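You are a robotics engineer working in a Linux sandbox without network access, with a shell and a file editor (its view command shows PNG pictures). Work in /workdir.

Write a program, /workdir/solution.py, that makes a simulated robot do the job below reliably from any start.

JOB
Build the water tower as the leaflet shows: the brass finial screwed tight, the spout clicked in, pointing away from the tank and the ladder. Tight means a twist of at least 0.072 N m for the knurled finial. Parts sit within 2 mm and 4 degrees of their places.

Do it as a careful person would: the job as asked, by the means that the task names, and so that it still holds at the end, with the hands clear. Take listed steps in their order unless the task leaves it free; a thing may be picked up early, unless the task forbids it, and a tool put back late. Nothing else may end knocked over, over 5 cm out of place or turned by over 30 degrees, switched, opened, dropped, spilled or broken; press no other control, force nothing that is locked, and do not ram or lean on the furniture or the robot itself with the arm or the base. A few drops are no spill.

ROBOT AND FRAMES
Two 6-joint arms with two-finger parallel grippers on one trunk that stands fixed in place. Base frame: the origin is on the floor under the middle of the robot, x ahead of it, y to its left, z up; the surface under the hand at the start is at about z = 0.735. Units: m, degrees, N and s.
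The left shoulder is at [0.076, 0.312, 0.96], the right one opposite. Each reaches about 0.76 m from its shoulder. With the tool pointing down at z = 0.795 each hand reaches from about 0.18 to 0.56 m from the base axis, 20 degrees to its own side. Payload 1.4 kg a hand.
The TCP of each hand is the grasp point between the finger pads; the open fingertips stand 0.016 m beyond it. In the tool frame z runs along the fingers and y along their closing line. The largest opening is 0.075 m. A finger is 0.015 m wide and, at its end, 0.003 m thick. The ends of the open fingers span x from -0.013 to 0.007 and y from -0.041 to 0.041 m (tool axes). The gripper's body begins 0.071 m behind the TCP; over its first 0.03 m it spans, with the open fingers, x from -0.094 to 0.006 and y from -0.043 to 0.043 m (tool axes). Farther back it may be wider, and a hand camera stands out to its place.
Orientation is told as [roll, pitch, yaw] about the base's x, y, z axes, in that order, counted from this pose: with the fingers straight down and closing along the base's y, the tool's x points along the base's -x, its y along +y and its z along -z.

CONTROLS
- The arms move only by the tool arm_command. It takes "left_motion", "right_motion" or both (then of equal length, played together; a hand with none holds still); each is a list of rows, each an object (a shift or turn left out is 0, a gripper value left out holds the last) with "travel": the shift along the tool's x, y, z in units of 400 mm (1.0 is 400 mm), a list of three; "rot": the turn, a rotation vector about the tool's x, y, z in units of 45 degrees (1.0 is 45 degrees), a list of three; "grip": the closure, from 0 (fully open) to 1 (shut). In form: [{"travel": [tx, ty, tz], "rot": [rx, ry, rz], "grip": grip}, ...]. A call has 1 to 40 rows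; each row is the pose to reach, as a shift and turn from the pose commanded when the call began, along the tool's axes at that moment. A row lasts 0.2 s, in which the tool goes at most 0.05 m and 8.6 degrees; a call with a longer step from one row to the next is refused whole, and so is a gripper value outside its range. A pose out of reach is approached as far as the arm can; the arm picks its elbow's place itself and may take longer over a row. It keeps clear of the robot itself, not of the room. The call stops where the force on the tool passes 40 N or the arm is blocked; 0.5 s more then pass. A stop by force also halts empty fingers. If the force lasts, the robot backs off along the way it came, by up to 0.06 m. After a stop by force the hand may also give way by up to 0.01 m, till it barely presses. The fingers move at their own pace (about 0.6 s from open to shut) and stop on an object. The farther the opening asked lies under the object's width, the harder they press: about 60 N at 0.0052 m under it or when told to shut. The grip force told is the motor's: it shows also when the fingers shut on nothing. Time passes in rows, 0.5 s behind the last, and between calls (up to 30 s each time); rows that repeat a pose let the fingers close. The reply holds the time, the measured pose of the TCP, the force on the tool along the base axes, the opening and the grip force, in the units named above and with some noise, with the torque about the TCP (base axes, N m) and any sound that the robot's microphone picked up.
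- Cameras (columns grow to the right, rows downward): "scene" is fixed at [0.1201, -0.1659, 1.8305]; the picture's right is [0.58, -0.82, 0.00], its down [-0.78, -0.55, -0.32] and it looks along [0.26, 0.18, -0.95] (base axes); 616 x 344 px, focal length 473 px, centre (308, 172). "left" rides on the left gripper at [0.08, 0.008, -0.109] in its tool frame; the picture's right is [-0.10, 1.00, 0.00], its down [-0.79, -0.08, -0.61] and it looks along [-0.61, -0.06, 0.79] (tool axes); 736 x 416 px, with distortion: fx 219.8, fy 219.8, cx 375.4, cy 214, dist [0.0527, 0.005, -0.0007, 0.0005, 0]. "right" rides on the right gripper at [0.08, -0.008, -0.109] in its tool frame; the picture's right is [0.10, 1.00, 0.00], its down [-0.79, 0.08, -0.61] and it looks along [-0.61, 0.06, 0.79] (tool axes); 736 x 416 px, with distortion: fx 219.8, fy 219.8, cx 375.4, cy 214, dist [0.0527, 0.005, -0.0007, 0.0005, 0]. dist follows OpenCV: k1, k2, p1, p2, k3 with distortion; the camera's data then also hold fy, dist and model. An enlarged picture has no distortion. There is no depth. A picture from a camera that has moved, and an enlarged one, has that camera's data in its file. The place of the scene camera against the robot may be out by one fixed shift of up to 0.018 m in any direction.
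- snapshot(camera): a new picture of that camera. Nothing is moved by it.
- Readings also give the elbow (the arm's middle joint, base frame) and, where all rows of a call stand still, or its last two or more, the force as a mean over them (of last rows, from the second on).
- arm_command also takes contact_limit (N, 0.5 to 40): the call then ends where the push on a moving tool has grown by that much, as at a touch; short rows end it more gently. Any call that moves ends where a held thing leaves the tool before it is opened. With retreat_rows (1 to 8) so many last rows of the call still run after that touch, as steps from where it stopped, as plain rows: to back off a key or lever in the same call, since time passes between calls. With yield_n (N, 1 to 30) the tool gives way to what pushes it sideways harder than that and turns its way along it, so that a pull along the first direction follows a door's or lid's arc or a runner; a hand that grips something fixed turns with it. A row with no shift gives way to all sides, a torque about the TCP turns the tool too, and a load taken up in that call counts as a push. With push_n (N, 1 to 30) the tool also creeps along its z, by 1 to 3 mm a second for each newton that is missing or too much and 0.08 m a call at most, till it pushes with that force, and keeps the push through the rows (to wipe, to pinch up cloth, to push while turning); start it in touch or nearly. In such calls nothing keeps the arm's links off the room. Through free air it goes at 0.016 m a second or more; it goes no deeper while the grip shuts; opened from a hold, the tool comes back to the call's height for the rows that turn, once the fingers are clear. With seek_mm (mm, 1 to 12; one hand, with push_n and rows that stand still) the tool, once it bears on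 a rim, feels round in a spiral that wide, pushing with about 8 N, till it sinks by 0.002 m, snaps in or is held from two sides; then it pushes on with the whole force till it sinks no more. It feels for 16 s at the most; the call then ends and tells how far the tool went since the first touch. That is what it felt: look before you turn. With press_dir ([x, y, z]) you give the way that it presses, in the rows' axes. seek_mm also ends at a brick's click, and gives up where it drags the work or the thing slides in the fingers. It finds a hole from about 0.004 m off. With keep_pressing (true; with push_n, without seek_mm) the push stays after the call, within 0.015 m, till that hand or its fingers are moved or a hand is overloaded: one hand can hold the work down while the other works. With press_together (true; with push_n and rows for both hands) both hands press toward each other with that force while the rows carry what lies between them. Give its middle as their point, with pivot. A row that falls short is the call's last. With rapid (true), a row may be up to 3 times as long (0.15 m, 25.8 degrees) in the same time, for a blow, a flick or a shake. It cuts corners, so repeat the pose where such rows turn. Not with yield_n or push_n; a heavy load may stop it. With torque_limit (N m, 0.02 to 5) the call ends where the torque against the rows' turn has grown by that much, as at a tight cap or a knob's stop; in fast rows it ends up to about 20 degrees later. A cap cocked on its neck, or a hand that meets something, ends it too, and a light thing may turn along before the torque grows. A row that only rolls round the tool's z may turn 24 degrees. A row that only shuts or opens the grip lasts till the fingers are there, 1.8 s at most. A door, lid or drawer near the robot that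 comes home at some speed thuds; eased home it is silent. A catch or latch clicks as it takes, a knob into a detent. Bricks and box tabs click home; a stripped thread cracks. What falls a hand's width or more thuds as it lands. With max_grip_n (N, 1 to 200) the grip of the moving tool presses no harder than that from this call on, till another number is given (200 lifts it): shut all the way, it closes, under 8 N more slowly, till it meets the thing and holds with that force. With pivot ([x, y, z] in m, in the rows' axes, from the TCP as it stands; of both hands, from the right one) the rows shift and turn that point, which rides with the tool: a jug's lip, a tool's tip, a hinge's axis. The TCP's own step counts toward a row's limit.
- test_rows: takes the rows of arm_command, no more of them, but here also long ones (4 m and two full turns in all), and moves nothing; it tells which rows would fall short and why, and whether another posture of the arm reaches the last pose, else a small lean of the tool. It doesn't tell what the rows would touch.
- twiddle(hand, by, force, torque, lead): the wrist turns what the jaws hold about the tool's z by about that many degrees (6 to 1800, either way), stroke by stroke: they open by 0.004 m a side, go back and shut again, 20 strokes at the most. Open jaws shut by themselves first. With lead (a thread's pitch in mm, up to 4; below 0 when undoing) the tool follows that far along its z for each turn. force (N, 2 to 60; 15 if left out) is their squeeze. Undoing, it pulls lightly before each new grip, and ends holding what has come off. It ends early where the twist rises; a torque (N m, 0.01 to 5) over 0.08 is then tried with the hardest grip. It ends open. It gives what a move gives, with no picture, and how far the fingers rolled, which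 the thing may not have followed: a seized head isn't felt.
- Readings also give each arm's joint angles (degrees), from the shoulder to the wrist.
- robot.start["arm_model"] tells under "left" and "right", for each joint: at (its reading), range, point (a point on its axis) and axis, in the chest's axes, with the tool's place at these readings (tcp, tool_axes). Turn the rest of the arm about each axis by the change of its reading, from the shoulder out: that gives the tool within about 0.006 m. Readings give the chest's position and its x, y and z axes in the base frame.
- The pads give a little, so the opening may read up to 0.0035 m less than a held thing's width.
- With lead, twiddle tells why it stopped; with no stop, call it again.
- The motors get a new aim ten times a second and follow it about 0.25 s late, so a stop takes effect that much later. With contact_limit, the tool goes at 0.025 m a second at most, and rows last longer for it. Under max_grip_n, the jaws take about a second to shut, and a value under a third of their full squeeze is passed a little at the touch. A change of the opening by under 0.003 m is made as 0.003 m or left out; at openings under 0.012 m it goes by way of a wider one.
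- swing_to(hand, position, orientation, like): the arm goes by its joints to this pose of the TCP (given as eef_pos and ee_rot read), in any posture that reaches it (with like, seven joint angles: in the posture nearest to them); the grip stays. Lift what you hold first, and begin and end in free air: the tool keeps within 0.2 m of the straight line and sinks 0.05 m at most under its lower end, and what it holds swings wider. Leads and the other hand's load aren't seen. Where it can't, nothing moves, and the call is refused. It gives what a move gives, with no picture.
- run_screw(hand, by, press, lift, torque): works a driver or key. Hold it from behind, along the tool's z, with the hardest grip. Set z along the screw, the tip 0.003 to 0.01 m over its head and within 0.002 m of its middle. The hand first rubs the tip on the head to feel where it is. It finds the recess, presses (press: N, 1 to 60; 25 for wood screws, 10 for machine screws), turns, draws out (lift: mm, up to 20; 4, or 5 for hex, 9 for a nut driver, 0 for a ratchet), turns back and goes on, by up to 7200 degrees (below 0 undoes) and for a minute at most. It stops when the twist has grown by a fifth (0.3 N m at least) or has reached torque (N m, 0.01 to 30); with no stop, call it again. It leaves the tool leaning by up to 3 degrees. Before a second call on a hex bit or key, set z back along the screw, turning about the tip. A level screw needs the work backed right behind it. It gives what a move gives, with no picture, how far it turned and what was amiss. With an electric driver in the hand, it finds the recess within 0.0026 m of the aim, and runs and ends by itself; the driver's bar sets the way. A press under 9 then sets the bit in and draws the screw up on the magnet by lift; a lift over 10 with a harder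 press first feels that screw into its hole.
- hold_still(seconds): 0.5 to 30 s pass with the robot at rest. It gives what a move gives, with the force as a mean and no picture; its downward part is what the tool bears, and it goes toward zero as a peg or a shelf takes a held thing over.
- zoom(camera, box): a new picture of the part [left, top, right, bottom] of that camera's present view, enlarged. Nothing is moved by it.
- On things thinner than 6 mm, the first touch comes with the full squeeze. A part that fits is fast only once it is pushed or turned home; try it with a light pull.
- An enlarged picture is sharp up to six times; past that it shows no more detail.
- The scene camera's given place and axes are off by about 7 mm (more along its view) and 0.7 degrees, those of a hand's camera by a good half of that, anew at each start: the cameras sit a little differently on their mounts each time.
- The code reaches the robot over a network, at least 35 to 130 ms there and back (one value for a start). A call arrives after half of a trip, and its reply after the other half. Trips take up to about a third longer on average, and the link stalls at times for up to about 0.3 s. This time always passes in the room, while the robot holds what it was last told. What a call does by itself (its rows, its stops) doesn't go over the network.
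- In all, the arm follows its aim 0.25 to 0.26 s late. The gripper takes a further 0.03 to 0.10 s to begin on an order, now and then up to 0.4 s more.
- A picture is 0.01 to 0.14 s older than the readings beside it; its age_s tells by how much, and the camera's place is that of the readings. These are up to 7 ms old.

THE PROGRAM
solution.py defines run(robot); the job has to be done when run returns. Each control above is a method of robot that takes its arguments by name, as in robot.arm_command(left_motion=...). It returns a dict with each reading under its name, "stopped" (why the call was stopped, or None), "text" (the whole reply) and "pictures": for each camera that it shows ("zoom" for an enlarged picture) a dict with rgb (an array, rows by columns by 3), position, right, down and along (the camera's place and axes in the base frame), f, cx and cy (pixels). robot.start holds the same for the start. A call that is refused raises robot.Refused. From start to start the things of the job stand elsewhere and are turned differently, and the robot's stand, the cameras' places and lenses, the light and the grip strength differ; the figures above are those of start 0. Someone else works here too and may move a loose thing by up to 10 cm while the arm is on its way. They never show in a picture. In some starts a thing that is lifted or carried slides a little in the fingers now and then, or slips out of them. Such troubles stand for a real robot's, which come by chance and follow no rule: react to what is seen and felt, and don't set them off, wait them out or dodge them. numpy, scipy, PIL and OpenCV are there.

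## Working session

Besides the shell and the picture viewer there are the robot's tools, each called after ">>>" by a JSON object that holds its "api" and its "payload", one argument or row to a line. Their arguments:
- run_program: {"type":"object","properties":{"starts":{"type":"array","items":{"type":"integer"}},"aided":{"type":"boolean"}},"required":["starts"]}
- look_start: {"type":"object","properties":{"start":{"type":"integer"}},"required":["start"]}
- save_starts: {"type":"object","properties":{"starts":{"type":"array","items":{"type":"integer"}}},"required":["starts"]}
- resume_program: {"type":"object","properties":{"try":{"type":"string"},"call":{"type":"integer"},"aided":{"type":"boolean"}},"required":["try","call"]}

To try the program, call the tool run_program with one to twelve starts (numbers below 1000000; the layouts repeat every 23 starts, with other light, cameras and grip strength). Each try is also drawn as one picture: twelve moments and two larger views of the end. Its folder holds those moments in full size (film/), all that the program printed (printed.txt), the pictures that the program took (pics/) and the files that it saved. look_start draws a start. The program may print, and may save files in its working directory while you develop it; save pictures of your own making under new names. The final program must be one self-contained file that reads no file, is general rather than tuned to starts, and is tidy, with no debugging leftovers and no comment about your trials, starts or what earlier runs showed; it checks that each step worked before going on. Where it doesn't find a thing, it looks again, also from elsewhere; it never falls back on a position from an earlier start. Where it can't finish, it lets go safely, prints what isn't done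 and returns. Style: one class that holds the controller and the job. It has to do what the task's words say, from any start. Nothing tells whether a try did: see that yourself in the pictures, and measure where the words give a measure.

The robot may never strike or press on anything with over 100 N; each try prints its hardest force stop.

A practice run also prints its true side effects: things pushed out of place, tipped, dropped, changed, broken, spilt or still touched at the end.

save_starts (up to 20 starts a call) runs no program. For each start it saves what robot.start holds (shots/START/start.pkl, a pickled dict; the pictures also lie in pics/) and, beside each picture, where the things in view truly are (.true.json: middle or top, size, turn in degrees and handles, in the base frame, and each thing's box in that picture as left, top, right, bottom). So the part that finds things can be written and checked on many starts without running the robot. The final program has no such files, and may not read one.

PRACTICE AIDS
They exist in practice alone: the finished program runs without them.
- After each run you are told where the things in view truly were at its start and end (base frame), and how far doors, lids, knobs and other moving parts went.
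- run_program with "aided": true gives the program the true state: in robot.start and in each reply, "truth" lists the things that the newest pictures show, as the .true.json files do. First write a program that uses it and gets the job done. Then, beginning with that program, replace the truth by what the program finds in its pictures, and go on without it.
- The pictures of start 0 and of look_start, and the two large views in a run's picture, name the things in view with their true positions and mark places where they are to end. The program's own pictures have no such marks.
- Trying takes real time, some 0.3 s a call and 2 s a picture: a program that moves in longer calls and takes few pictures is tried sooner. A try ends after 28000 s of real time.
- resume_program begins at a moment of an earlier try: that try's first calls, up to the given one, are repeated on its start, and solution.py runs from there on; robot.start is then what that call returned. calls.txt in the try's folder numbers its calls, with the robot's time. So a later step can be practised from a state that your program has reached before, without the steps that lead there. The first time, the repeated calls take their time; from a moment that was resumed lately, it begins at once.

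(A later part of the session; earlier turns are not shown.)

```bash
cd /workdir && cat src/d_arm.py src/e_models.py; sed -n 150,178p src/h4_handle.py
```

```text
# ---------------------------------------------------------------- the arm's chain
# Joint vectors and poses come in batches here: q is (n, 6), poses are (n, 4, 4).

JOINTS = [0, 1, 3, 4, 5, 6]
# How far the links may lie from their readings: mount (6), joint zeros (6), flange (6), sag under gravity (4).
FLAW_MEAN = np.r_[np.zeros(18), 0.5, 0.6, 5.0, 3.7] * DEG
FLAW_SIGMA = np.r_[np.full(3, 25 * MM), 1.2 * DEG, 1.2 * DEG, 2 * DEG, np.array([0.5, 0.7, 0.7, 3, 3, 3]) * DEG,
                   np.full(3, 0.7 * MM), np.full(3, 0.25 * DEG), np.array([0.25, 0.35, 1.5, 2]) * DEG]

STIFFNESS = np.array([400, 400, 300, 45, 30, 30])


def turns_about(axis, angles):
    cross = skew(axis)
    return np.eye(3) + np.sin(angles)[:, None, None] * cross + (1 - np.cos(angles))[:, None, None] * cross @ cross


def signed_angle(a, b, axis):
    return np.arctan2(np.cross(a, b) @ axis, (a * b).sum(-1) - (a @ axis) * (b @ axis))


def chain(model, chest):
    """The joint axes of one arm in the robot's frame."""
    points = np.array(model["point"])[JOINTS] + chest
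    axes = unit(np.array(model["axis"])[JOINTS])
    home = pose(square_up(np.array(model["tool_axes"]).T), np.add(model["tcp"], chest))
    along = np.linalg.lstsq(np.c_[axes[4], -axes[5]], points[5] - points[4], rcond=None)[0]
    return SimpleNamespace(points=points, axes=axes, home=home, wrist=points[4] + along[0] * axes[4],
                           at=np.array(model["at"])[JOINTS] * DEG, limits=np.array(model["range"])[JOINTS] * DEG)


def forward(links, q):
    """Tool poses, and the points and axes of the joints."""
    q = np.atleast_2d(q)
    turn, place = np.tile(np.eye(3), (len(q), 1, 1)), np.zeros((len(q), 3))
    points, axes = [], []
    for point, axis, angles in zip(links.points, links.axes, (q - links.at).T):
        points.append(turn @ point + place)
        axes.append(turn @ axis)
        turn = turn @ turns_about(axis, angles)
        place = points[-1] - turn @ point
    tools = np.tile(np.eye(4), (len(q), 1, 1))
    tools[:, :3, :3], tools[:, :3, 3] = turn, place
    return tools @ links.home, np.stack(points, 1), np.stack(axes, 1)


def backward(links, tools):
    """Joint angles for tool poses; NaN where the arm is too short."""
    travel = tools @ inv(links.home)
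    points, axes = links.points, links.axes
    out = np.cross(axes[1], EZ)
    wrist = travel[:, :3, :3] @ links.wrist + travel[:, :3, 3] - points[0]
    yaw = signed_angle(out, wrist, axes[0])
    undo = turns_about(axes[0], -yaw)
    turn = undo @ travel[:, :3, :3]
    pitch = signed_angle(axes[5], turn @ axes[5], axes[1])
    undo_pitch = turns_about(axes[1], -pitch)
    turn = undo_pitch @ turn
    reach = np.einsum("nij,nj->ni", undo, wrist) + points[0] - (links.wrist - points[3]) @ undo_pitch - points[1]
    upper, fore = points[2] - points[1], points[3] - points[2]
    a, b, c = np.linalg.norm(upper), np.linalg.norm(fore), np.linalg.norm(reach, axis=1)
    cosine = (c * c - a * a - b * b) / (2 * a * b)
    bend = np.arccos(np.where(np.abs(cosine) <= 1, cosine, np.nan))
    shoulder = signed_angle(upper, reach, axes[1]) - np.arctan2(b * np.sin(bend), a + b * np.cos(bend))
    elbow = bend - signed_angle(upper, fore, axes[1])
    q = links.at + np.c_[yaw, shoulder, elbow, pitch - shoulder - elbow, signed_angle(axes[5], turn @ axes[5], axes[4]),
                         -signed_angle(axes[4], axes[4] @ turn, axes[5])]
    middle = links.limits.mean(1)
    return middle + wrap(q - middle, 2 * np.pi)


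def sag_loads(links, q):
    """Gravity's leverage on the four joints that give way under it."""
    tools, points, axes = forward(links, q)
    hand = points[:, 3] + 0.1 * tools[:, :3, 2]
    masses = [[(0.6, points[:, 2]), (1.0, points[:, 3]), (0.7, hand)], [(1.0, points[:, 3]), (0.7, hand)],
              [(1.0, hand)], [(1.0, hand)]]
    return np.stack([sum(m * (np.cross(p - points[:, j], -EZ) * axes[:, j]).sum(1) for m, p in load)
                     for j, load in enumerate(masses, 1)], 1)


def link_angles(links, flaws, q):
    return q + flaws[6:12] + np.pad(sag_loads(links, q) * flaws[18:], ((0, 0), (1, 1)))


def mount_pose(links, flaws, stand):
    shoulder = pose(None, links.points[0])
    return nudge(stand @ shoulder, flaws[:6]) @ inv(shoulder)


def true_tools(links, flaws, stand, q):
    """Where the tool really is on the board for these joint readings; stand is the robot's pose on the board."""
    tools = forward(links, link_angles(links, flaws, np.atleast_2d(q)))[0]
    return mount_pose(links, flaws, stand) @ tools @ nudge(np.eye(4), flaws[12:18])


def joint_readings(links, flaws, stand, tools):
    """The joint readings at which the tool really has these poses on the board."""
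    real = backward(links, inv(mount_pose(links, flaws, stand)) @ tools @ inv(nudge(np.eye(4), flaws[12:18])))
    q = real - flaws[6:12]
    return q + real - link_angles(links, flaws, q)


def gaps(frames, targets):
    turns = Rotation.from_matrix(targets[:, :3, :3] @ frames[:, :3, :3].transpose(0, 2, 1)).as_rotvec()
    return np.c_[targets[:, :3, 3] - frames[:, :3, 3], turns]


def flaw_rates(links, flaws, stand, q, mount):
    """Poses of a camera at 'mount' on the tool, and their change with each flaw."""
    eyes = true_tools(links, flaws, stand, q) @ mount
    rates = [gaps(eyes, true_tools(links, flaws + 1e-5 * e, stand, q) @ mount) / 1e-5 for e in np.eye(len(flaws))]
    return eyes, np.stack(rates, 2)


def calibrate(links, flaws, stand, mount, sightings):
    """The flaws that best explain the sightings, each (joint readings, seen camera pose, covariance)."""
    q, seen, covs = (np.array(column) for column in zip(*sightings))
    trust = np.linalg.inv(covs + spread(0.45, 0.08))
    known = np.diag(FLAW_SIGMA ** -2.0)
    for round_ in range(4):
        eyes, rates = flaw_rates(links, flaws, stand, q, mount)
        miss = gaps(eyes, seen)
        doubt = np.einsum("ni,nij,nj->n", miss, trust, miss) if round_ else np.zeros(len(q))
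        pulls = rates.transpose(0, 2, 1) @ trust / (1 + doubt / 25)[:, None, None]
        info = known + (pulls @ rates).sum(0)
        flaws = flaws + np.linalg.solve(info, np.einsum("nij,nj->i", pulls, miss) + known @ (FLAW_MEAN - flaws))
    return flaws, np.linalg.inv(info)
# ---------------------------------------------------------------- the gripper and the kit
# The board's frame has its origin under the tower's rod, on the board's top. A part's frame is at its foot.

def finger(side):
    """One finger with its pad in the plane y = 0; only its outline as the hand camera sees it is drawn."""
    def section(z, thickness):
        rear, pad = -7.4 - 0.805 * (15.7 - z), 0.029 * (15.7 - z)
        return np.array([(6.2, pad, z), (rear, pad, z), (6.2, thickness, z), (rear, pad + 1.5, z)]) * (1, side, 1)
    tip, knee, root = section(15.7, 2.7), section(-11.2, 7.55), section(-50, 23.9)
    lines = [(tip[2], knee[2]), (knee[2], root[2]), (tip[0], tip[2]), (tip[0], tip[1]),
             (tip[1], (knee[1] + root[1]) / 2)]
    facing = np.array([0.6, 0, -0.8])
    plate = [(x, side * y, z) for x in (-96, 6.2) for y in (2, 24) for z in (-72, -53)]
    pieces = [hull(np.vstack(pair), drawn=False) for pair in ((tip, knee), (knee, root), (root, plate))]
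    return shape(pieces, [(a * MM, b * MM, facing, facing, True) for a, b in lines])


def holder(x, y, wx, wy):
    return block((x - wx / 2 - 4.75, x + wx / 2 + 4.75), (y - wy / 2 - 4.75, y + wy / 2 + 4.75), (0, 6),
                 [(x, y, wx + 1.7, wy + 1.7, 0)])


FINGERS = {side: finger(side) for side in (-1, 1)}
PALM = shape([block((-94, 6), 100, (-118, -68)), block((-84, -5), 80, (-260, -118))], spacing=50)
BOARD_FRAME = np.eye(4)
LEG_SEATS = [(21, 23), (21, -23), (-21, 23), (-21, -23)]
LEG_HOLDERS = [(25, 155 + 45 * k) for k in range(4)]
LADDER_HOLDER, SHAFT_HOLDER, SPOUT_HOLDER = (-55, 300), (-55, 150), (-55, 215)
HOLDERS = [(centre, "leg") for centre in LEG_HOLDERS] + [(LADDER_HOLDER, "ladder"), (SPOUT_HOLDER, "spout")]
ROD_TOP, THREAD_START = 155.7, 153.7
ROD = shape(turned([(1.95, 8), (1.95, ROD_TOP - 1), (1.15, ROD_TOP)], 16))
BASE = shape([block(96, 150, (0, 14), [(x, y, 13.5, 13.5, 8) for x, y in LEG_SEATS]
                    + [(0, 0, 18.5, 18.5, 8), (0, -59, 16.5, 8.5, 8)])] + ROD.pieces)
FITTINGS = shape([block(sorted((s * 48.6, s * 56.6)), 90, (0, 5)) for s in (-1, 1)]
                 + [block(48, sorted((s * 75.6, s * 83.6)), (0, 5)) for s in (-1, 1)]
                 + [holder(x, y, 13, 13) for x, y in LEG_HOLDERS]
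                 + [holder(*LADDER_HOLDER, 16, 8), holder(*SHAFT_HOLDER, 18, 18), holder(*SPOUT_HOLDER, 12, 12)])
FIXTURES = [(BASE, BOARD_FRAME, 0.2 * MM), (FITTINGS, BOARD_FRAME, 0.2 * MM)]
BOARD = shape([block((-165, 355), 760, (-9, 0))], spacing=8)
TABLE = np.array([[0, 0, 1, 9 * MM]])
LEAFLET = shape([hull([(x, y, z) for y in (-211, 211) for x, z in ((154, 0), (350, 0), (350, 266), (344, 266))])],
                spacing=8)


def plug(wx, wy, top, bore=None):
    """A box on a slightly narrower nose, with a square bore down its middle if one is given."""
    return [block(wx - 2, wy - 2, (0, 1)), block(wx, wy, (1, top), [(0, 0, bore, bore, 0)] if bore else ())]


SHAPES = {
    "shaft": shape(plug(18, 18, 62, 5.4)),
    "leg": shape(plug(13, 13, 12) + [block(8.4, 8.4, (12, 62))] + turned([(1.9, 62), (1.9, 65.7), (0.8, 68)], 12)),
    "deck": shape([block(58, 106, (0, 9), [(x, y, 5, 5, 0) for x, y in LEG_SEATS]
                         + [(0, 0, 5.4, 5.4, 0), (0, 43, 12.5, 12.5, 3)])]
                  + [block(sorted((s * 10, s * 29)), (-53, -50.5), (9, 14)) for s in (-1, 1)]),
    "tank": shape(turned([(27, 0), (27, 50)]), ring(2.7, 50)),
    "roof": shape(turned([(29.5, 0), (29.5, 8), (4, 20)]), ring(2.7, 20)),
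    "finial": shape(turned([(7, 0), (7.45, 1), (7.45, 10), (7, 11), (2.9, 13.1), (4.5, 16), (4.5, 17.7), (1.95, 20.2),
                            (0.45, 25.1)], 20), spacing=0.6),
    # Only the top rung is drawn: a row of like edges could be matched one rung off.
    "ladder": shape(plug(16, 8, 12) + [block(sorted((s * 5.4, s * 7)), 3, (12, 92)) for s in (-1, 1)]
                    + [block(10.8, 1.6, (z - 0.5, z + 0.5), drawn=z == 91) for z in range(15, 92, 4)]),
    "spout": shape(plug(12, 12, 24) + tube((0, 0, 24), (0, 0, 47), [1.95])
                   + tube((0, 4, 18.6), (0, 32, 28.9), [3.1, 2.2])
                   + tube((0, 31.1, 30.1), (0, 34.1, 22.1), [2.3]), spacing=0.7),
}
            middle = carry(frame, part.kind.body.middle)
            # The part's size in the picture says too little of its distance to be trusted.
            depth = np.r_[unit(middle - view[1][:3, 3]), 0, 0, 0] * 2.5 * MM
            total = doubt + np.outer(depth, depth)
            found = fit([view], [(part.kind.body, frame)], middle, total, self.blockers([part]) + FIXTURES, 320, 6)
            if found.share > 0.5 and found.count > 20:
                pull = np.linalg.solve(total, found.step)
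                hand.drift = motion(middle, hand_doubt @ pull) @ hand.drift
                hand.hold = inv(self.tool(hand)) @ motion(middle, doubt @ pull) @ frame

    def steer(self, hand, target, at_tower):
        """Brings the held part to the target pose by sight."""
        for _ in range(3):
            self.measure(hand, target, at_tower)
            target = least_spun(hand.part.kind, target, self.held_pose(hand))
            error = gap(self.held_pose(hand), target)
            self.trim(hand, target @ inv(hand.hold), 0.55 * MM)
            if np.linalg.norm(error[:3]) < 2.5 * MM and np.linalg.norm(error[3:]) < 1.5 * DEG:
                break
        return target

    def lower(self, hand, height, step=1.5 * MM):
        """Aims the held part's foot straight down, or up, at this height, and tells how far above that it stays."""
        aim = self.aimed(hand)
        self.glide(hand, [shift(z=height - (aim @ hand.hold)[2, 3]) @ aim], step)
        return self.held_pose(hand)[2, 3] - height

    def has_sunk(self, hand, mouth):
        """Whether the held part's foot, aimed well below the mouth, has gone through it and not slid in the fingers."""
```

```bash
cd /workdir && cat exp4.py; ls runs/050_start48/states | tr '\n' ' '; for s in 43 50 26 48; do echo == $s; grep "bear" runs/050_start$s/log.txt | cut -c1-140 | awk '{print}' | head -40; done
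```

```text
import sys; sys.path.insert(0,'/workdir')
from debug import *
def old(rim,corner,lean):
    down=-3.2*EZ; T=lambda *a:tipped(rim,corner,*a)
    return [(T(lean,-2.4,3),0*EZ),(T(lean,-2.4,0),down),(T(lean,-1.2,0),down+2.5*corner),(T(lean,.6,-0.7),down+2.5*corner),(T(lean/2,.3,-2),down+1.25*corner),(T(0,0,-4),down)]
def soft(rim,corner,lean):
    T=lambda *a:tipped(rim,corner,*a)
    return [(T(lean,-1.2,3),0*EZ),(T(lean,-1.2,0),-3.2*EZ+1.5*corner),(T(lean,.6,-0.7),-5*EZ+3*corner),(T(lean/2,.3,-1),-7*EZ+1.5*corner),(T(0,0,-1.5),-8*EZ),(T(0,0,-4),-4*EZ)]
def Z(rim,z): return shift(z=z*MM)@rim
def straight(rim,c,l): return [(Z(rim,2),0*EZ),(Z(rim,0),-1*EZ),(Z(rim,-.7),-4*EZ),(Z(rim,-1),-8*EZ),(Z(rim,-4),-4*EZ)]
def circle(rim,c,l): return [(Z(rim,2),0*EZ),(Z(rim,0),-1*EZ)]+[(Z(rim,-1),np.r_[polar(3.5,t),-5]) for t in np.linspace(0,4*np.pi,13)]+[(Z(rim,-1.5),-7*EZ),(Z(rim,-4),-4*EZ)]
def cone(rim,c,l): return [(Z(rim,2),0*EZ),(Z(rim,0),-1*EZ)]+[(tipped(rim,np.r_[polar(1,t),0],2.5,0,-1),np.r_[polar(2.5,t),-6]) for t in np.linspace(0,4*np.pi,13)]+[(Z(rim,-1.5),-7*EZ),(Z(rim,-4),-4*EZ)]
def tap(rim,c,l): return [(Z(rim,2),0*EZ),(Z(rim,0),-1*EZ)]+[(Z(rim,-1)@spin(EZ,2*np.sin(t*1.5)),np.r_[polar(2.5,t),-p]) for t in np.linspace(0,2*np.pi,6) for p in (1,8)]+[(Z(rim,-4),-4*EZ)]
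def both(rim,c,l): return straight(rim,c,l)[:4]+[(Z(rim,-1),np.r_[polar(3,t),-6]) for t in np.linspace(0,2*np.pi,7)]+[(Z(rim,-1.5),-8*EZ),(Z(rim,-4),-4*EZ)]
V=[old,straight,both]
class X(Dbg):
    def plug_in(s,hand,target,mouth,at_tower):
        rim=shift(z=mouth-target[2,3])@target@spin(EZ,2.8*(hand.part.kind.name=='ladder'))
        corners=list(s.leans(hand,target,4.0))
        print([(c[:2].round().tolist(),float(l)) for c,l in corners])
        for f in V:
            out=f'{f.__name__:9s} '; rng=np.random.default_rng(1)
            for j,(corner,lean) in enumerate(corners):
                if j%2==0: s.lower(hand,mouth+5*MM,4*MM); s.trim(hand,shift(z=5*MM)@rim@inv(hand.hold),0.55*MM); s.measure(hand,shift(z=5*MM)@rim,at_tower)
                for rep in range(2):
                    s.lower(hand,mouth+5*MM,4*MM); s.trim(hand,shift(z=5*MM)@rim@inv(hand.hold),0.8*MM)
                    s.bear(hand,f(shift(*rng.normal(0,0.7*MM,2))@rim,corner,lean),1.2*MM if f in(old,soft,straight) else 2.5*MM)
                    out+='#' if s.held_pose(hand)[2,3]<mouth-3*MM else '.'
                out+=' '
            print(out)
        sys.stdout.flush(); raise KeyError('done')
def run(robot):
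    b=X(robot)
    try: b.assemble()
    except KeyError: pass
0051_shaft.pkl 0064_shaft.pkl 0118_leg.pkl 0133_leg.pkl 0199_leg.pkl 0214_leg.pkl 0235_leg.pkl 0249_leg.pkl 0273_leg.pkl 0288_leg.pkl 0327_deck.pkl 0340_deck.pkl 0384_tank.pkl 0401_tank.pkl 0451_roof.pkl 0470_roof.pkl 0497_finial.pkl 0514_finial.pkl 0540_finial.pkl 0682_ladder.pkl 0698_ladder.pkl 0852_spout.pkl 0869_spout.pkl 0888_spout.pkl 0902_spout.pkl 0953_spout.pkl 0966_spout.pkl 1010_built.pkl 1011_end.pkl == 43
[102] bear r n30 lag [ 4.1  1.4  4.4  0.6 -0.9 -0.3] F [0.5 0.8 1.9] w17.3 part (0.6,-0.3,10.8;t0.1,y-90.2)
[145] bear l n21 lag [ 2.1 -2.4  3.7 -0.7 -0.4 -0.4] F [-3.7  3.1  0.2] w7.6 part (21.3,24.1,8.5;t0.3,y-90.1)
[187] bear r n17 lag [ 0.9  1.2  2.7  0.5 -0.4  0.2] F [-1.2  0.5  1.1] w7.6 part (20.5,-24.1,9.6;t0.3,y90.1)
[225] bear l n20 lag [ 2.1 -2.3  2.9 -0.5 -0.6  0.4] F [ 0.5 -2.8  1.7] w7.6 part (-22.2,23.0,8.0;t0.3,y0.1)
[272] bear r n21 lag [ 3.5  2.4  2.4  0.7 -0.9 -0.4] F [ 0.6 -0.8 -0.8] w7.4 part (-21.7,-22.5,8.3;t0.2,y-90.2)
[638] bear r n17 lag [ 0.1  3.8  6.3  1.9  0.2 -0.3] F [-0.4 -3.   9.5] w13.2 part (-1.4,-56.5,13.4;t1.1,y-0.3)
[639] bear r n22 lag [ 1.7  4.4  6.3  1.9 -0.4  0. ] F [ 2.6 -5.2  8.6] w13.2 part (0.5,-55.9,13.4;t1.0,y-0.0)
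[647] bear r n17 lag [ 0.6  1.4  1.2  0.5 -0.1  0.1] F [-1.2  0.5  1.7] w13.2 part (-0.8,-59.8,8.3;t0.4,y0.1)
[718] bear r n22 lag [ 1.8  3.1  3.   1.  -0.5  0.4] F [1.4 0.7 1.5] w3.0 part (-54.8,214.7,-0.1;t0.1,y-90.0)
[762] bear l n21 lag [ 2.2 -3.3  4.2 -0.6 -1.   0. ] F [ 1.3 -2.5  2.3] w3.0 part (-0.4,41.9,74.0;t0.1,y-0.7)
[766] bear l n7 lag [ 5.1 -3.1  7.8 -0.9 -1.7  0.3] F [-3.1  4.1  3.4] w2.6 part (1.0,43.2,73.2;t0.2,y-0.5)
[767] bear l n5 lag [ 7.7 -5.3 11.7 -1.4 -2.9  0.6] F [-2.5  3.5  5.8] w2.6 part (0.7,43.1,72.2;t0.5,y-0.5)
[768] bear l n5 lag [10.8 -7.2 15.6 -1.8 -3.9  0.7] F [-4.3  3.2 10.7] w2.6 part (0.6,43.3,71.2;t0.5,y-0.6)
[769] bear l n5 lag [14.7 -8.8 18.9 -2.1 -4.7  1. ] F [-5.2  4.3 13.5] w2.6 part (1.1,43.9,69.5;t0.5,y-0.5)
[770] bear l n10 lag [ 1.2 -0.6  0.7 -0.4 -0.4  0.1] F [ 2.  -3.7 -1.5] w2.6 part (1.8,42.7,73.8;t0.5,y-0.3)
== 50
[108] bear l n28 lag [ 2.2 -1.6  5.  -0.2 -1.2  0.4] F [-0.6 -1.1  1.6] w17.3 part (-0.1,0.6,9.9;t0.6,y90.1)
[155] bear l n21 lag [ 2.1 -2.3  3.3 -0.6 -0.5 -0.2] F [-7.6  4.   0.8] w7.5 part (21.1,24.3,7.5;t0.4,y-89.9)
[197] bear r n18 lag [ 1.6  1.4  2.1  0.6 -0.3  0.1] F [-3.2  1.1  0.2] w7.5 part (20.5,-24.0,8.1;t0.3,y90.0)
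[238] bear l n22 lag [ 2.4 -3.   3.2 -0.7 -0.5  0.3] F [-2.9  5.7  2.5] w7.5 part (-22.2,22.6,7.6;t0.5,y-0.0)
[281] bear l n24 lag [ 1.5 -2.3  4.  -0.6 -0.6  0.4] F [ 0.3 -1.9  2.9] w7.5 part (-22.9,-22.8,7.9;t0.4,y90.1)
[647] bear r n18 lag [ 1.3  2.5  2.1  0.6 -0.5  0.2] F [ 4.  -1.   2.8] w13.3 part (-0.5,-58.8,8.5;t0.2,y0.1)
[721] bear r n24 lag [ 1.2  3.   3.9  0.8 -0.6  0.4] F [-2.6 -1.1  1.5] w3.0 part (-55.7,214.2,0.2;t0.3,y-90.0)
[765] bear l n26 lag [ 2.4 -2.9  5.  -0.8 -0.8  0.2] F [-3.1  3.4  1.8] w3.0 part (-0.5,43.2,73.3;t0.3,y-0.1)
[769] bear l n8 lag [ 5.4 -3.5  9.5 -1.2 -1.8  0.3] F [-4.4  1.5  5.8] w3.0 part (1.1,44.0,72.5;t0.3,y-0.1)
[770] bear l n6 lag [ 8.7 -6.4 14.9 -2.  -2.9  0.6] F [-5.1  3.7  7.8] w3.0 part (0.9,43.7,71.5;t0.3,y-0.1)
[771] bear l n6 lag [12.  -9.1 20.2 -2.8 -4.2  0.8] F [-4.3  0.2 12. ] w3.0 part (0.8,43.8,70.4;t0.6,y-0.3)
[772] bear l n6 lag [ 15.5 -11.6  25.4  -3.5  -5.4   1.1] F [-5.7  1.2 15.7] w3.0 part (0.6,44.2,69.5;t0.8,y-0.2)
[773] bear l n6 lag [ 19.3 -14.4  30.6  -4.4  -6.6   1.4] F [-5.9  1.3 18.1] w3.0 part (0.7,44.3,68.5;t0.8,y-0.2)
[774] bear l n6 lag [ 22.6 -16.6  35.   -5.   -7.5   1.8] F [-7.8  3.6 21.2] w2.9 part (0.1,45.2,66.9;t0.8,y-0.0)
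[775] bear l n17 lag [ 1.2 -0.5  0.8 -0.4 -0.4  0.1] F [ 2.4 -4.8 -0.2] w3.0 part (2.1,42.9,73.7;t0.6,y0.1)
== 26
[143] bear r n28 lag [ 3.2  1.6  5.1  0.1 -0.6 -0.3] F [0.8 0.4 1. ] w17.2 part (-0.2,-0.1,10.3;t0.4,y-0.1)
[187] bear l n21 lag [ 1.6 -2.1  3.3 -0.9 -0.5 -0.3] F [ 4.9 -0.6  2.6] w7.6 part (20.4,23.6,7.7;t0.2,y-90.0)
[227] bear l n26 lag [ 3.6 -1.6  3.1 -0.4 -0.8  0.1] F [-0.5  0.7  3.8] w7.6 part (23.5,154.8,-0.6;t0.4,y-0.1)
[268] bear r n19 lag [ 1.3  2.6  3.8  1.  -0.9  0.3] F [-4.4 -1.1  1.2] w7.6 part (20.5,-22.9,7.9;t0.2,y89.9)
[308] bear l n21 lag [ 3.  -2.2  3.  -0.6 -0.8  0.2] F [-2.4  2.7  2.3] w7.6 part (-22.1,22.8,7.5;t0.3,y-0.0)
[348] bear l n20 lag [ 2.9 -2.3  3.8 -0.6 -0.8  0.3] F [-1.9  2.4  0.8] w7.6 part (-22.0,-23.3,8.2;t0.2,y90.1)
[806] bear l n25 lag [ 2.8 -1.8  3.8 -0.4 -0.9  0.1] F [-2.9  3.2  1.5] w2.1 part (-1.0,-58.8,7.2;t0.3,y-0.2)
[845] bear l n19 lag [ 2.1 -1.1  1.6 -0.4 -0.2 -0.2] F [-2.4 -0.3  1.1] w2.9 part (-55.1,216.4,-0.4;t0.6,y89.9)
[888] bear l n23 lag [ 0.5 -2.7  6.9 -1.6  0.1 -0.4] F [-5.6  0.8  3.4] w10.9 part (-1.0,42.7,76.6;t1.0,y-0.1)
[889] bear l n24 lag [ 2.  -1.4  2.9 -0.5 -0.5 -0.1] F [-4.   1.3  1.3] w10.9 part (0.8,44.6,72.5;t0.4,y0.1)
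[893] bear l n6 lag [ 2.5 -3.9  7.1 -1.6 -0.6 -0.2] F [4.9 1.9 6.4] w10.9 part (0.3,43.1,72.0;t0.4,y0.2)
[894] bear l n5 lag [ 4.4 -6.2 11.4 -2.6 -0.9 -0.5] F [-5.   2.1  7.4] w10.9 part (0.1,43.5,70.9;t0.7,y0.2)
[895] bear l n5 lag [ 6.1 -8.4 15.3 -3.9 -1.5 -0.8] F [ 1.8  2.3 12.7] w10.9 part (-0.2,43.9,69.5;t0.9,y0.2)
[896] bear l n5 lag [  7.8 -11.2  18.8  -4.5  -1.9  -1.1] F [-4.6  3.  13.7] w11.1 part (-0.5,44.0,67.8;t0.8,y0.1)
[897] bear l n10 lag [ 0.1 -0.  -0.8 -0.1  0.2  0.1] F [ 0.7 -0.3 -1.4] w11.1 part (0.6,43.1,72.1;t0.2,y0.0)
== 48
[110] bear r n30 lag [ 3.7  1.4  3.6  0.1 -0.8 -0.4] F [ 0.6 -0.1  1.8] w17.5 part (-0.1,0.1,9.2;t0.2,y-0.3)
[155] bear l n26 lag [ 1.4 -4.2  9.5 -1.6 -0.4 -0.6] F [-5.5  5.1  4.7] w7.3 part (19.3,21.2,12.0;t0.9,y-90.0)
[156] bear l n26 lag [ 1.5 -4.8  9.8 -1.8 -0.5 -0.8] F [-5.3  3.9  5.7] w7.3 part (19.5,20.5,12.3;t1.0,y-90.3)
[170] bear l n27 lag [ 0.7 -4.1  9.  -1.7  0.  -0.7] F [ 4.5 -0.8  6.4] w7.3 part (18.1,21.3,11.7;t1.3,y-90.2)
[171] bear l n26 lag [ 1.  -4.8  9.3 -1.6 -0.2 -0.7] F [ 4.5 -1.6  6.1] w7.3 part (18.6,20.7,11.9;t1.1,y-90.2)
[191] bear l n27 lag [ 1.6 -4.6  5.6 -1.3 -0.8 -0.7] F [ 6.5 -1.9  4.5] w7.3 part (19.2,22.4,8.0;t0.4,y-90.1)
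[227] bear r n17 lag [ 1.4  2.5  2.7  0.7 -0.4  0.2] F [ 1.9 -0.4  2.1] w7.3 part (20.2,-22.9,8.1;t0.2,y90.1)
[265] bear l n27 lag [ 3.2 -2.7  4.8 -0.9 -0.9 -0. ] F [ 0.1 -0.6  3.2] w7.3 part (-21.4,22.9,7.6;t0.2,y-0.4)
[315] bear l n29 lag [ 2.1 -3.5  4.5 -1.1 -0.5  0.1] F [-2.3  5.2 -1.2] w7.3 part (-22.7,-23.8,6.8;t0.6,y89.8)
[712] bear r n19 lag [ 0.   2.9  7.1  1.8  0.3 -0.4] F [-4.8 -1.3  6.7] w12.9 part (-2.3,-57.8,13.1;t1.2,y-0.4)
[713] bear r n22 lag [ 0.3  4.1  7.3  2.2 -0.  -0.3] F [ 3.1 -2.   6.7] w12.9 part (-1.9,-56.4,13.4;t1.5,y-0.3)
[725] bear r n19 lag [ 0.2  2.9  7.2  1.9 -0.2 -0.4] F [ 0.4 -2.5  6.6] w12.9 part (-1.8,-57.7,13.2;t1.1,y-0.4)
[726] bear r n22 lag [ 0.7  3.8  7.1  2.   0.  -0.3] F [-3.5 -0.3  7.6] w12.9 part (-1.5,-56.8,13.1;t1.2,y-0.3)
[746] bear r n18 lag [ 0.1  3.3  7.1  1.7  0.  -0.4] F [-2.7 -2.7  7.7] w12.9 part (-1.5,-57.7,13.1;t0.9,y-0.8)
[747] bear r n22 lag [ 0.3  4.1  6.8  2.   0.2 -0.4] F [-3.3 -2.1  6.1] w12.9 part (-1.4,-56.8,12.8;t1.3,y-0.8)
[759] bear r n28 lag [-0.1  2.7  7.2  2.3  0.2 -0.3] F [ 4.1 -4.9  6.4] w12.9 part (-1.9,-57.2,14.1;t1.7,y-0.3)
[773] bear r n18 lag [ 0.6  3.2  7.5  1.7 -0.1 -0.2] F [-2.6 -1.1  7.9] w12.9 part (-2.2,-57.7,13.5;t0.9,y1.3)
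[774] bear r n22 lag [ 0.5  3.8  7.6  2.1  0.1 -0.4] F [-4.4 -0.5  6.9] w12.9 part (-2.3,-56.9,13.7;t1.4,y1.0)
[794] bear r n26 lag [-0.3  3.9  6.2  2.3 -0.5  0. ] F [-4.2 -0.2  4.9] w12.9 part (-1.9,-56.0,13.1;t1.6,y0.0)
[808] bear r n19 lag [-0.5  2.9  7.3  2.  -0.1 -0.2] F [ 2.2 -1.3  7. ] w12.9 part (-2.7,-57.8,13.2;t1.2,y-2.2)
[809] bear r n23 lag [-0.2  3.9  7.   2.  -0.1 -0.1] F [-3.2 -1.2  7.2] w12.9 part (-2.4,-56.9,12.9;t1.2,y-2.1)
[823] bear r n29 lag [ 2.1  2.8  6.4  1.6 -0.4 -0.1] F [ 0.8 -1.8  5.6] w12.9 part (0.5,-57.5,13.1;t0.9,y-0.1)
[833] bear r n18 lag [-0.3  2.1  6.5  1.2  0.  -0.1] F [ 0.4 -2.1  6.8] w12.9 part (-3.3,-57.8,12.3;t0.6,y0.7)
[834] bear r n22 lag [ 0.   3.4  6.5  2.2 -0.2 -0.3] F [ 3.7 -2.7  6.8] w12.9 part (-2.9,-56.0,12.5;t1.3,y0.6)
[844] bear r n30 lag [ 1.1  1.7  2.4  0.7 -0.6 -0.3] F [-4.5  0.2  1.5] w12.9 part (-0.4,-59.0,9.0;t0.2,y-0.3)
[880] bear l n21 lag [ 1.8 -0.8  3.3 -0.8 -0.4  0.2] F [-0.8  0.9  2.2] w2.4 part (-55.0,216.6,-0.2;t0.4,y90.4)
[918] bear l n24 lag [ 1.1 -3.5  8.6 -1.5 -0.3 -0.6] F [-4.8  3.4  4.5] w10.9 part (-1.7,42.6,76.7;t0.8,y0.0)
[919] bear l n26 lag [ 1.2 -4.   9.  -1.7 -0.7 -0.8] F [ 4.2 -1.5  5.2] w10.9 part (-1.4,42.0,77.0;t0.7,y-0.2)
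[933] bear l n25 lag [-0.3 -2.8  7.5 -1.4 -0.2 -0.9] F [-7.6  3.2  3.6] w10.9 part (-3.3,43.3,75.8;t0.9,y-0.2)
[937] bear l n10 lag [ 0.4 -5.3 12.2 -2.5 -0.7 -1.4] F [2.5 0.4 7.7] w10.9 part (-3.8,41.9,74.9;t1.3,y-0.5)
[938] bear l n6 lag [ 2.2 -8.3 18.3 -3.9 -1.4 -1.5] F [ 2.7  0.9 11.8] w10.9 part (-4.5,41.8,73.9;t1.8,y-0.3)
[939] bear l n6 lag [  4.8 -11.8  24.1  -4.9  -2.1  -2. ] F [-0.8  4.3 14.2] w10.9 part (-4.7,41.5,72.9;t1.9,y-0.4)
[940] bear l n6 lag [  7.6 -14.8  29.8  -5.9  -2.7  -2.4] F [-0.2  3.4 16.5] w10.9 part (-4.9,41.8,71.8;t2.1,y-0.4)
[941] bear l n6 lag [  9.7 -17.9  35.1  -7.3  -3.6  -2.7] F [-0.4  4.2 20.7] w10.9 part (-5.6,41.7,70.4;t2.5,y-0.4)
[942] bear l n6 lag [ 11.4 -21.   40.2  -8.4  -4.1  -3.1] F [-1.6  6.3 22.6] w10.9 part (-7.2,41.9,69.0;t2.8,y-0.4)
[943] bear l n6 lag [ 12.7 -24.3  44.3  -9.3  -4.4  -3.3] F [ 0.1  5.5 25.1] w10.9 part (-9.3,42.3,66.7;t3.2,y-0.4)
[944] bear l n6 lag [ 15.8 -27.1  46.9 -10.3  -4.9  -3.6] F [-1.1  5.9 25.6] w10.9 part (-9.6,43.0,63.1;t3.5,y-0.3)
[945] bear l n6 lag [ 17.7 -30.7  50.1 -11.3  -5.7  -3.8] F [-1.4  7.1 26.5] w10.9 part (-11.0,43.0,59.9;t3.7,y-0.3)
[946] bear l n6 lag [ 21.1 -34.3  55.4 -12.3  -6.3  -4. ] F [-2.3  6.8 29.2] w10.9 part (-11.2,43.2,59.1;t3.9,y-0.3)
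[947] bear l n28 lag [-0.4 -1.4  3.4 -0.7  0.1 -0.6] F [0.6 0.1 1.2] w10.9 part (-0.6,41.5,76.6;t0.8,y-0.3)
```

```bash
cd /workdir && awk -F'[][]' '$2>=902 && $2<=1006' runs/050_start48/log.txt | grep -v "fit look\|fit identify\|trim\|fit register" | cut -c1-150; cat src/h5_fasten.py | sed -n 70,110p
```

```text
[902] pick l n5 lag [ 0.9 -1.9 -0.7 -0.  -0.2 -0.1] F [ 2.  -2.1 -2.5] w11.2 part (-67.8,212.5,45.2;t0.3,y89.4)
[902] PLAN spout left put az-90/t50 (-0.3,43.5,72.9;t0.0,y0.1) w12 0.0s
[903] travel l n20 lag [ 1.3  0.5  1.6  0.1 -0.3  0.7] F [-5.2  3.  -1.1] w11.2 part (1.4,58.8,120.9;t0.4,y0.8)
[905]   fit check_hold 0.79/196 [ 0.   0.3 -0.1  0.1  0.2  0.1] sd [0.  0.2 0.  0.1 0.1 0.1]
[905]   fit check_hold 0.79/196 [ 0.   0.2 -0.1  0.   0.1  0.2] sd [0.  0.2 0.  0.1 0.1 0.1]
[905]   fit check_hold 0.80/198 [0.1 1.  0.1 0.2 0.1 0.2] sd [0.  0.5 0.1 0.1 0.1 0.1]
[906] travel r n18 lag [-0.4 -1.1 -1.4  0.   0.6  0.2] F [-3.7 -2.1 -2.3] w74.9 tcp [-135.2    2.3  234.2]
[909] set_down l n5 lag [-0.5  1.1  0.8  0.1 -0.1 -0.6] F [-5.7  2.8 -0.3] w10.9 part (-0.9,44.5,89.0;t0.0,y-0.5)
[910] lower l n1 lag [ 0.   0.4  2.7  0.  -0.3 -0.6] F [-0.1  0.   1.4] w10.9 part (-0.2,43.8,86.8;t0.3,y-0.5)
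[911]   fit check_hold 0.85/153 [0.  0.1 0.  0.2 0.3 0.2] sd [0.  0.2 0.1 0.1 0.1 0.1]
[911]   fit check_hold 0.85/153 [ 0.   0.1 -0.   0.2  0.3  0.2] sd [0.  0.2 0.1 0.1 0.1 0.1]
[911]   fit check_hold 0.84/154 [0.1 0.7 0.1 0.3 0.3 0.2] sd [0.1 0.6 0.1 0.2 0.1 0.1]
[912]   fit measure 0.87/90 [-1.8  1.7  1.2  0.8  0.   0. ] sd [1.5 0.6 1.2 0.2 0.  0. ]
[916]   fit check_hold 0.86/155 [ 0.5 -0.2  0.2 -0.4  0.2  0.2] sd [0.  0.2 0.1 0.1 0.1 0.1]
[916]   fit check_hold 0.85/155 [ 0.5 -0.2  0.2 -0.4  0.2  0.2] sd [0.  0.2 0.1 0.1 0.1 0.1]
[916]   fit check_hold 0.86/154 [ 0.3 -1.7  0.  -0.2  0.2  0.2] sd [0.1 0.6 0.1 0.2 0.1 0.1]
[917]   fit measure 0.85/101 [-2.8 -0.8  1.7  0.1  0.   0. ] sd [1.3 0.5 1.  0.2 0.  0. ]
[918] bear l n24 lag [ 1.1 -3.5  8.6 -1.5 -0.3 -0.6] F [-4.8  3.4  4.5] w10.9 part (-1.7,42.6,76.7;t0.8,y0.0)
[919] bear l n26 lag [ 1.2 -4.   9.  -1.7 -0.7 -0.8] F [ 4.2 -1.5  5.2] w10.9 part (-1.4,42.0,77.0;t0.7,y-0.2)
[920] lower l n4 lag [-0.4 -0.1 -1.8 -0.4  0.3 -0.4] F [ 0.1  0.7 -2.3] w10.9 part (-3.9,46.8,82.5;t1.4,y0.1)
[921]   fit check_hold 0.79/164 [ 0.3 -0.1  0.4 -0.6  0.2  0.1] sd [0.  0.2 0.1 0.1 0.1 0.1]
[921]   fit check_hold 0.79/164 [ 0.3 -0.1  0.4 -0.6  0.1  0.1] sd [0.  0.2 0.1 0.1 0.1 0.1]
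[921]   fit check_hold 0.84/161 [ 0.1 -2.4  0.  -0.3  0.1  0.1] sd [0.1 0.6 0.1 0.2 0.1 0.1]
[922]   fit measure 0.87/92 [-2.2 -0.8  1.4 -0.1  0.   0. ] sd [1.3 0.5 1.1 0.2 0.  0. ]
[927]   fit check_hold 0.82/161 [ 0.2 -0.1  0.1 -0.6  0.2  0.1] sd [0.  0.2 0.1 0.1 0.1 0.1]
[927]   fit check_hold 0.81/161 [ 0.2 -0.1  0.1 -0.6  0.3  0.1] sd [0.  0.2 0.1 0.1 0.1 0.1]
[927]   fit check_hold 0.82/158 [-0.  -2.4 -0.3 -0.2  0.2  0.1] sd [0.1 0.6 0.1 0.2 0.1 0.1]
[928]   fit measure 0.88/90 [-2.4 -0.9  1.4  0.3  0.   0. ] sd [1.3 0.5 1.1 0.2 0.  0. ]
[933] bear l n25 lag [-0.3 -2.8  7.5 -1.4 -0.2 -0.9] F [-7.6  3.2  3.6] w10.9 part (-3.3,43.3,75.8;t0.9,y-0.2)
[934] has_sunk l n1 lag [-0.1 -0.8  2.  -0.3 -0.2 -0.1] F [ 3.6 -2.4  0.4] w10.9 part (-3.2,42.3,77.7;t1.0,y-0.3)
[935]   fit check_hold 0.81/161 [ 0.2 -0.  -0.1  0.1  0.1  0. ] sd [0.  0.2 0.  0.1 0.1 0.1]
[935]   fit check_hold 0.83/161 [ 0.2 -0.1  0.1 -0.7  0.1  0.1] sd [0.  0.2 0.1 0.2 0.1 0.1]
[935]   fit check_hold 0.84/166 [ 0.2 -0.9  0.1 -1.1  0.2  0.1] sd [0.1 0.5 0.1 0.1 0.1 0.1]
[936] set_jaws l n4 lag [-0.2 -0.8  1.9 -0.3 -0.2 -0.1] F [ 2.8 -2.8  1. ] w10.9 part (-3.1,42.3,77.5;t1.0,y-0.3)
[937] bear l n10 lag [ 0.4 -5.3 12.2 -2.5 -0.7 -1.4] F [2.5 0.4 7.7] w10.9 part (-3.8,41.9,74.9;t1.3,y-0.5)
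[938] bear l n6 lag [ 2.2 -8.3 18.3 -3.9 -1.4 -1.5] F [ 2.7  0.9 11.8] w10.9 part (-4.5,41.8,73.9;t1.8,y-0.3)
[939] bear l n6 lag [  4.8 -11.8  24.1  -4.9  -2.1  -2. ] F [-0.8  4.3 14.2] w10.9 part (-4.7,41.5,72.9;t1.9,y-0.4)
[940] bear l n6 lag [  7.6 -14.8  29.8  -5.9  -2.7  -2.4] F [-0.2  3.4 16.5] w10.9 part (-4.9,41.8,71.8;t2.1,y-0.4)
[941] bear l n6 lag [  9.7 -17.9  35.1  -7.3  -3.6  -2.7] F [-0.4  4.2 20.7] w10.9 part (-5.6,41.7,70.4;t2.5,y-0.4)
[942] bear l n6 lag [ 11.4 -21.   40.2  -8.4  -4.1  -3.1] F [-1.6  6.3 22.6] w10.9 part (-7.2,41.9,69.0;t2.8,y-0.4)
[943] bear l n6 lag [ 12.7 -24.3  44.3  -9.3  -4.4  -3.3] F [ 0.1  5.5 25.1] w10.9 part (-9.3,42.3,66.7;t3.2,y-0.4)
[944] bear l n6 lag [ 15.8 -27.1  46.9 -10.3  -4.9  -3.6] F [-1.1  5.9 25.6] w10.9 part (-9.6,43.0,63.1;t3.5,y-0.3)
[945] bear l n6 lag [ 17.7 -30.7  50.1 -11.3  -5.7  -3.8] F [-1.4  7.1 26.5] w10.9 part (-11.0,43.0,59.9;t3.7,y-0.3)
[946] bear l n6 lag [ 21.1 -34.3  55.4 -12.3  -6.3  -4. ] F [-2.3  6.8 29.2] w10.9 part (-11.2,43.2,59.1;t3.9,y-0.3)
[947] bear l n28 lag [-0.4 -1.4  3.4 -0.7  0.1 -0.6] F [0.6 0.1 1.2] w10.9 part (-0.6,41.5,76.6;t0.8,y-0.3)
[948] lower l n2 lag [-0.7 -2.2  4.3 -0.9 -0.1 -0.7] F [ 1.4 -0.2  2.3] w10.9 part (-0.7,40.7,75.9;t0.9,y-0.4)
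[949] set_jaws l n1 lag [-1.2 -0.9  1.3 -0.5 -0.1 -0.4] F [ 1.7 -1.4  0.2] w18.9 tcp [-1.3 50.3 99.4]
[950] release l n4 lag [-0.1 -0.3 -2.2  0.1  0.1  0.2] F [-1.4  0.2 -1.3] w18.9 tcp [ -0.7  55.3 113.7]
[951] release l n4 lag [ 0.1 -1.2 -2.4 -0.1  0.1  0.3] F [ 3.2 -1.5 -1.1] w18.9 tcp [ -0.4  67.6 140.3]
[953]   fit refit 0.80/400 [ 1.1 -0.8  0.5 -0.3  0.  -0.6] sd [0.1 0.1 0.1 0.2 0.3 0.2]
[953] PLAN spout left take az-90/t70 (0.7,42.5,73.5;t0.3,y-0.4) w12 0.4s
[954] travel r n18 lag [ 0.8 -1.3 -1.  -0.1 -0.2 -0.4] F [ 3.1 -0.8  1.4] w74.9 tcp [-265.  -352.   257.5]
[955] set_jaws l n1 lag [ 0.7 -1.5 -0.  -0.   0.   0.2] F [-3.6  2.  -0.8] w31.8 tcp [ -0.4  68.8 142.8]
[956] travel l n10 lag [-0.1 -0.2  1.  -0.1  0.3  0.3] F [ 0.1 -0.5  0.2] w31.8 tcp [  1.   81.2 132.7]
[958]   fit refit 0.84/172 [ 0.4  0.5  0.7 -0.4  0.  -0.4] sd [0.  0.9 0.1 0.2 0.1 0.1]
[960] pick l n4 lag [-0.1  1.3  0.  -0.1 -0.2 -0.6] F [-4.7  2.2  1.3] w31.8 tcp [  1.1  65.9 108.2]
[961] pick l n4 lag [-0.9  0.4  1.1 -0.1 -0.2 -0.5] F [-2.9  2.   1.2] w31.8 tcp [ 0.3 56.4 97.9]
[962]   fit refit 0.86/191 [ 0.1 -0.9  0.5  0.6  0.4 -0.1] sd [0.1 0.5 0.2 0.2 0.1 0.1]
[966] set_jaws l n4 lag [ 0.1 -0.1  0.7 -0.3 -0.4 -0.4] F [ 2.2 -1.1  0.9] w11.2 tcp [ 1.3 54.8 94.7]
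[967] travel r n20 lag [-1.5 -0.3 -0.2 -0.2  0.5  0.3] F [-0.8 -1.7 -0.5] w74.9 tcp [-149.6   51.5  165.1]
[970] lower l n3 lag [-0.3  0.2 -2.7 -0.2 -0.4 -0.2] F [ 0.5 -0.3 -1.4] w11.2 part (0.6,42.8,81.3;t0.5,y-0.7)
[971]   fit check_hold 0.82/198 [-0.1  0.5  1.2  0.4  0.2 -0. ] sd [0.  0.2 0.  0.2 0.1 0.1]
[971]   fit check_hold 0.81/198 [-0.1  0.5  1.2  0.4  0.2 -0. ] sd [0.  0.2 0.  0.2 0.1 0.1]
[971]   fit check_hold 0.83/196 [-0.   1.1  1.1  0.3  0.1  0. ] sd [0.  0.4 0.1 0.2 0.1 0.1]
[972]   fit measure 0.85/104 [-1.1  1.9 -0.2 -0.4  0.   0. ] sd [0.7 0.  0.2 0.1 0.  0. ]
[974]   fit check_hold 0.80/204 [ 0.2 -0.1  0.1  0.3  0.   0. ] sd [0.  0.2 0.1 0.2 0.2 0.1]
[974]   fit check_hold 0.79/204 [ 0.2 -0.1  0.1  0.3  0.   0. ] sd [0.  0.2 0.1 0.2 0.2 0.1]
[974]   fit check_hold 0.81/202 [ 0.1 -1.2  0.3  0.8 -0.1  0.1] sd [0.1 0.4 0.1 0.2 0.2 0.1]
[975]   fit measure 0.85/105 [-1.9 -0.2  0.3 -0.3  0.   0. ] sd [0.7 0.  0.2 0.1 0.  0. ]
[980] bear l n26 lag [ 1.  -2.1  8.8 -1.5 -1.2 -1.3] F [-3.4  1.6  3.1] w11.2 part (-1.2,43.1,76.9;t0.7,y-0.7)
[981] bear l n23 lag [ 0.6 -2.1  8.9 -1.4 -1.6 -1.3] F [-1.1  1.5  3.6] w11.2 part (-1.5,43.2,76.8;t0.7,y-0.7)
[982] lower l n5 lag [-0.8  0.3 -1.1 -0.4 -0.2 -0.7] F [ 2.9 -1.4 -1.7] w11.2 part (-3.8,46.3,83.2;t1.1,y-0.1)
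[983]   fit check_hold 0.78/203 [ 0.1 -0.   0.2  0.5  0.1  0.1] sd [0.  0.2 0.  0.2 0.1 0.1]
[983]   fit check_hold 0.78/203 [ 0.1 -0.   0.2  0.5  0.1  0.1] sd [0.  0.2 0.  0.2 0.1 0.1]
[983]   fit check_hold 0.78/204 [ 0.  -0.6  0.3  0.8  0.1  0.1] sd [0.  0.4 0.1 0.2 0.1 0.1]
[984]   fit measure 0.89/124 [-1.8 -0.6  0.2 -0.2  0.   0. ] sd [0.7 0.  0.2 0.1 0.  0. ]
[989]   fit check_hold 0.76/200 [0.  0.  0.3 0.8 0.2 0.1] sd [0.  0.2 0.1 0.2 0.2 0.1]
[989]   fit check_hold 0.80/200 [0.1 0.  0.3 0.8 0.  0.1] sd [0.  0.2 0.1 0.2 0.2 0.1]
[989]   fit check_hold 0.81/201 [-0.  -0.9  0.5  1.4  0.1  0.2] sd [0.  0.4 0.1 0.2 0.1 0.1]
[990]   fit measure 0.87/118 [-1.4  0.2  0.1  0.4  0.   0. ] sd [0.8 0.  0.2 0.1 0.  0. ]
[992] bear l n26 lag [ 1.8 -2.6  7.7 -1.2 -1.8 -0.7] F [ 3.3 -0.8  0.5] w11.2 part (-0.2,42.8,75.2;t0.6,y-0.2)
[993] has_sunk l n2 lag [ 1.4  0.4  0.3  0.  -0.1 -0. ] F [-4.9  2.2  1.2] w11.2 part (1.2,43.2,75.6;t0.7,y-0.2)
[994]   fit check_hold 0.78/150 [ 0.1 -0.   0.1  0.7  0.1  0. ] sd [0.  0.2 0.1 0.1 0.1 0.1]
[994]   fit check_hold 0.78/148 [ 0.1 -0.   0.1  0.6  0.1  0. ] sd [0.  0.2 0.1 0.1 0.1 0.1]
[994]   fit check_hold 0.79/145 [-0.  -1.4  0.6  0.9  0.1  0. ] sd [0.1 0.8 0.3 0.2 0.1 0.1]
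[995] set_jaws l n4 lag [ 1.5  0.4  0.4  0.  -0.1 -0. ] F [-4.2  1.6  0.5] w11.2 part (1.4,43.2,75.8;t0.7,y-0.2)
[996] bear l n10 lag [ 3.1 -3.6 10.6 -1.4 -2.3 -0.9] F [-0.6  0.1  4.4] w11.2 part (-0.1,43.0,72.3;t0.5,y-0.2)
[997] bear l n6 lag [ 5.3 -5.1 16.8 -2.4 -3.4 -1.4] F [-3.2  2.1  4.8] w11.2 part (-0.1,43.7,71.3;t0.5,y-0.1)
[998] bear l n6 lag [ 7.2 -7.1 23.2 -3.8 -4.9 -1.9] F [1.7 0.  8. ] w11.2 part (-0.2,43.7,70.4;t1.0,y-0.3)
[999] bear l n6 lag [  8.2 -10.3  29.2  -4.9  -6.2  -2.7] F [ 2.4  0.6 10.7] w11.2 part (-1.5,42.8,69.2;t1.2,y-0.6)
[1000] bear l n6 lag [  9.9 -12.8  34.5  -5.8  -7.   -3.3] F [-0.5  2.1 14.2] w11.2 part (-2.6,42.9,67.6;t1.1,y-0.8)
[1001] bear l n6 lag [ 12.8 -15.1  40.2  -6.5  -7.9  -3.5] F [-0.4  1.  13.7] w11.2 part (-2.6,43.3,66.1;t0.7,y-0.5)
[1002] bear l n17 lag [-0.7 -1.2  0.2 -0.5 -0.5 -0.6] F [ 3.   0.1 -1.8] w11.2 part (-0.7,42.0,73.2;t0.7,y-0.4)
[1003] lower l n1 lag [-0.4 -0.9  1.2 -0.5 -0.5 -0.7] F [-2.4  1.5 -0.4] w11.2 part (-0.4,42.3,72.8;t0.6,y-0.5)
[1004] set_jaws l n1 lag [-0.4 -1.3  1.2 -0.4 -0.5 -0.5] F [ 2.7 -1.  -1.6] w19.2 tcp [-0.5 52.4 93.2]
[1005] release l n4 lag [ 0.4 -0.5 -1.8  0.1  0.2  0.2] F [ 2.1 -2.2 -2.2] w19.2 tcp [ -0.1  61.  103.8]
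[1006] release l n4 lag [ 0.4 -0.4 -1.6  0.1 -0.1  0. ] F [ 6.  -3.8 -2.4] w19.2 tcp [ -0.2  78.4 128.6]
        row = np.argmin([np.linalg.norm(gap(self.tool(hand), tool)[3:]) for tool in tools])
        self.set_jaws(hand, opening_for(17 * MM))
        self.glide(hand, tools[row::-1])
        return 3.9 * row if stopped else None

    def screw(self, part):
        """Turns the finial down the rod, stroke by stroke, until it is home and resists the twist asked for."""
        hand, tools = self.plan_stroke(part)
        hand.span = 17 * MM
        self.park(self.other(hand))
        self.ready_jaws(hand, opening_for(hand.span))
        self.go(hand, backed_off(shift(z=part.pose[2, 3]) @ tools[0], HOVER))
        self.look(hand, BASE.corners)
        self.glide(hand, [shift(z=self.see_finial(hand, part)) @ tools[0]], 5 * MM)
        heights, tight = [], 0
        while tight < 2:
            heights.append(self.see_finial(hand, part))
            idle = sum(height < heights[-1] + 0.3 * MM for height in heights)
            if idle > 9:
                raise RuntimeError("the finial does not come tight")
            turn = self.stroke(hand, shift(z=heights[-1]) @ tools, 30.0 if idle < 5 else 60.0)
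            tight += turn is not None and heights[-1] < part.seat[2, 3] + 1 * MM
        part.pose, part.fitted = shift(z=heights[-1]), True
        self.glide(hand, [backed_off(self.tool(hand), HOVER)])

    def snapped(self, part):
        """Whether this is the spout, and it has been heard to click into its pocket."""
        return self.clicked and part.kind.name == "spout" and self.held_pose(self.holder(part))[2, 3] > 50 * MM

    def click_home(self, hand, target):
        """Presses the spout into its pocket, harder and harder, until it clicks."""
        self.set_jaws(hand, 0.0, 60.0)
        for force in range(6, 44, 4):
            if self.clicked:
                break
            self.bear(hand, [(target, -force * EZ)], 1.5 * MM)
        self.bear(hand, [(target, 0 * EZ)], 3 * MM)
```

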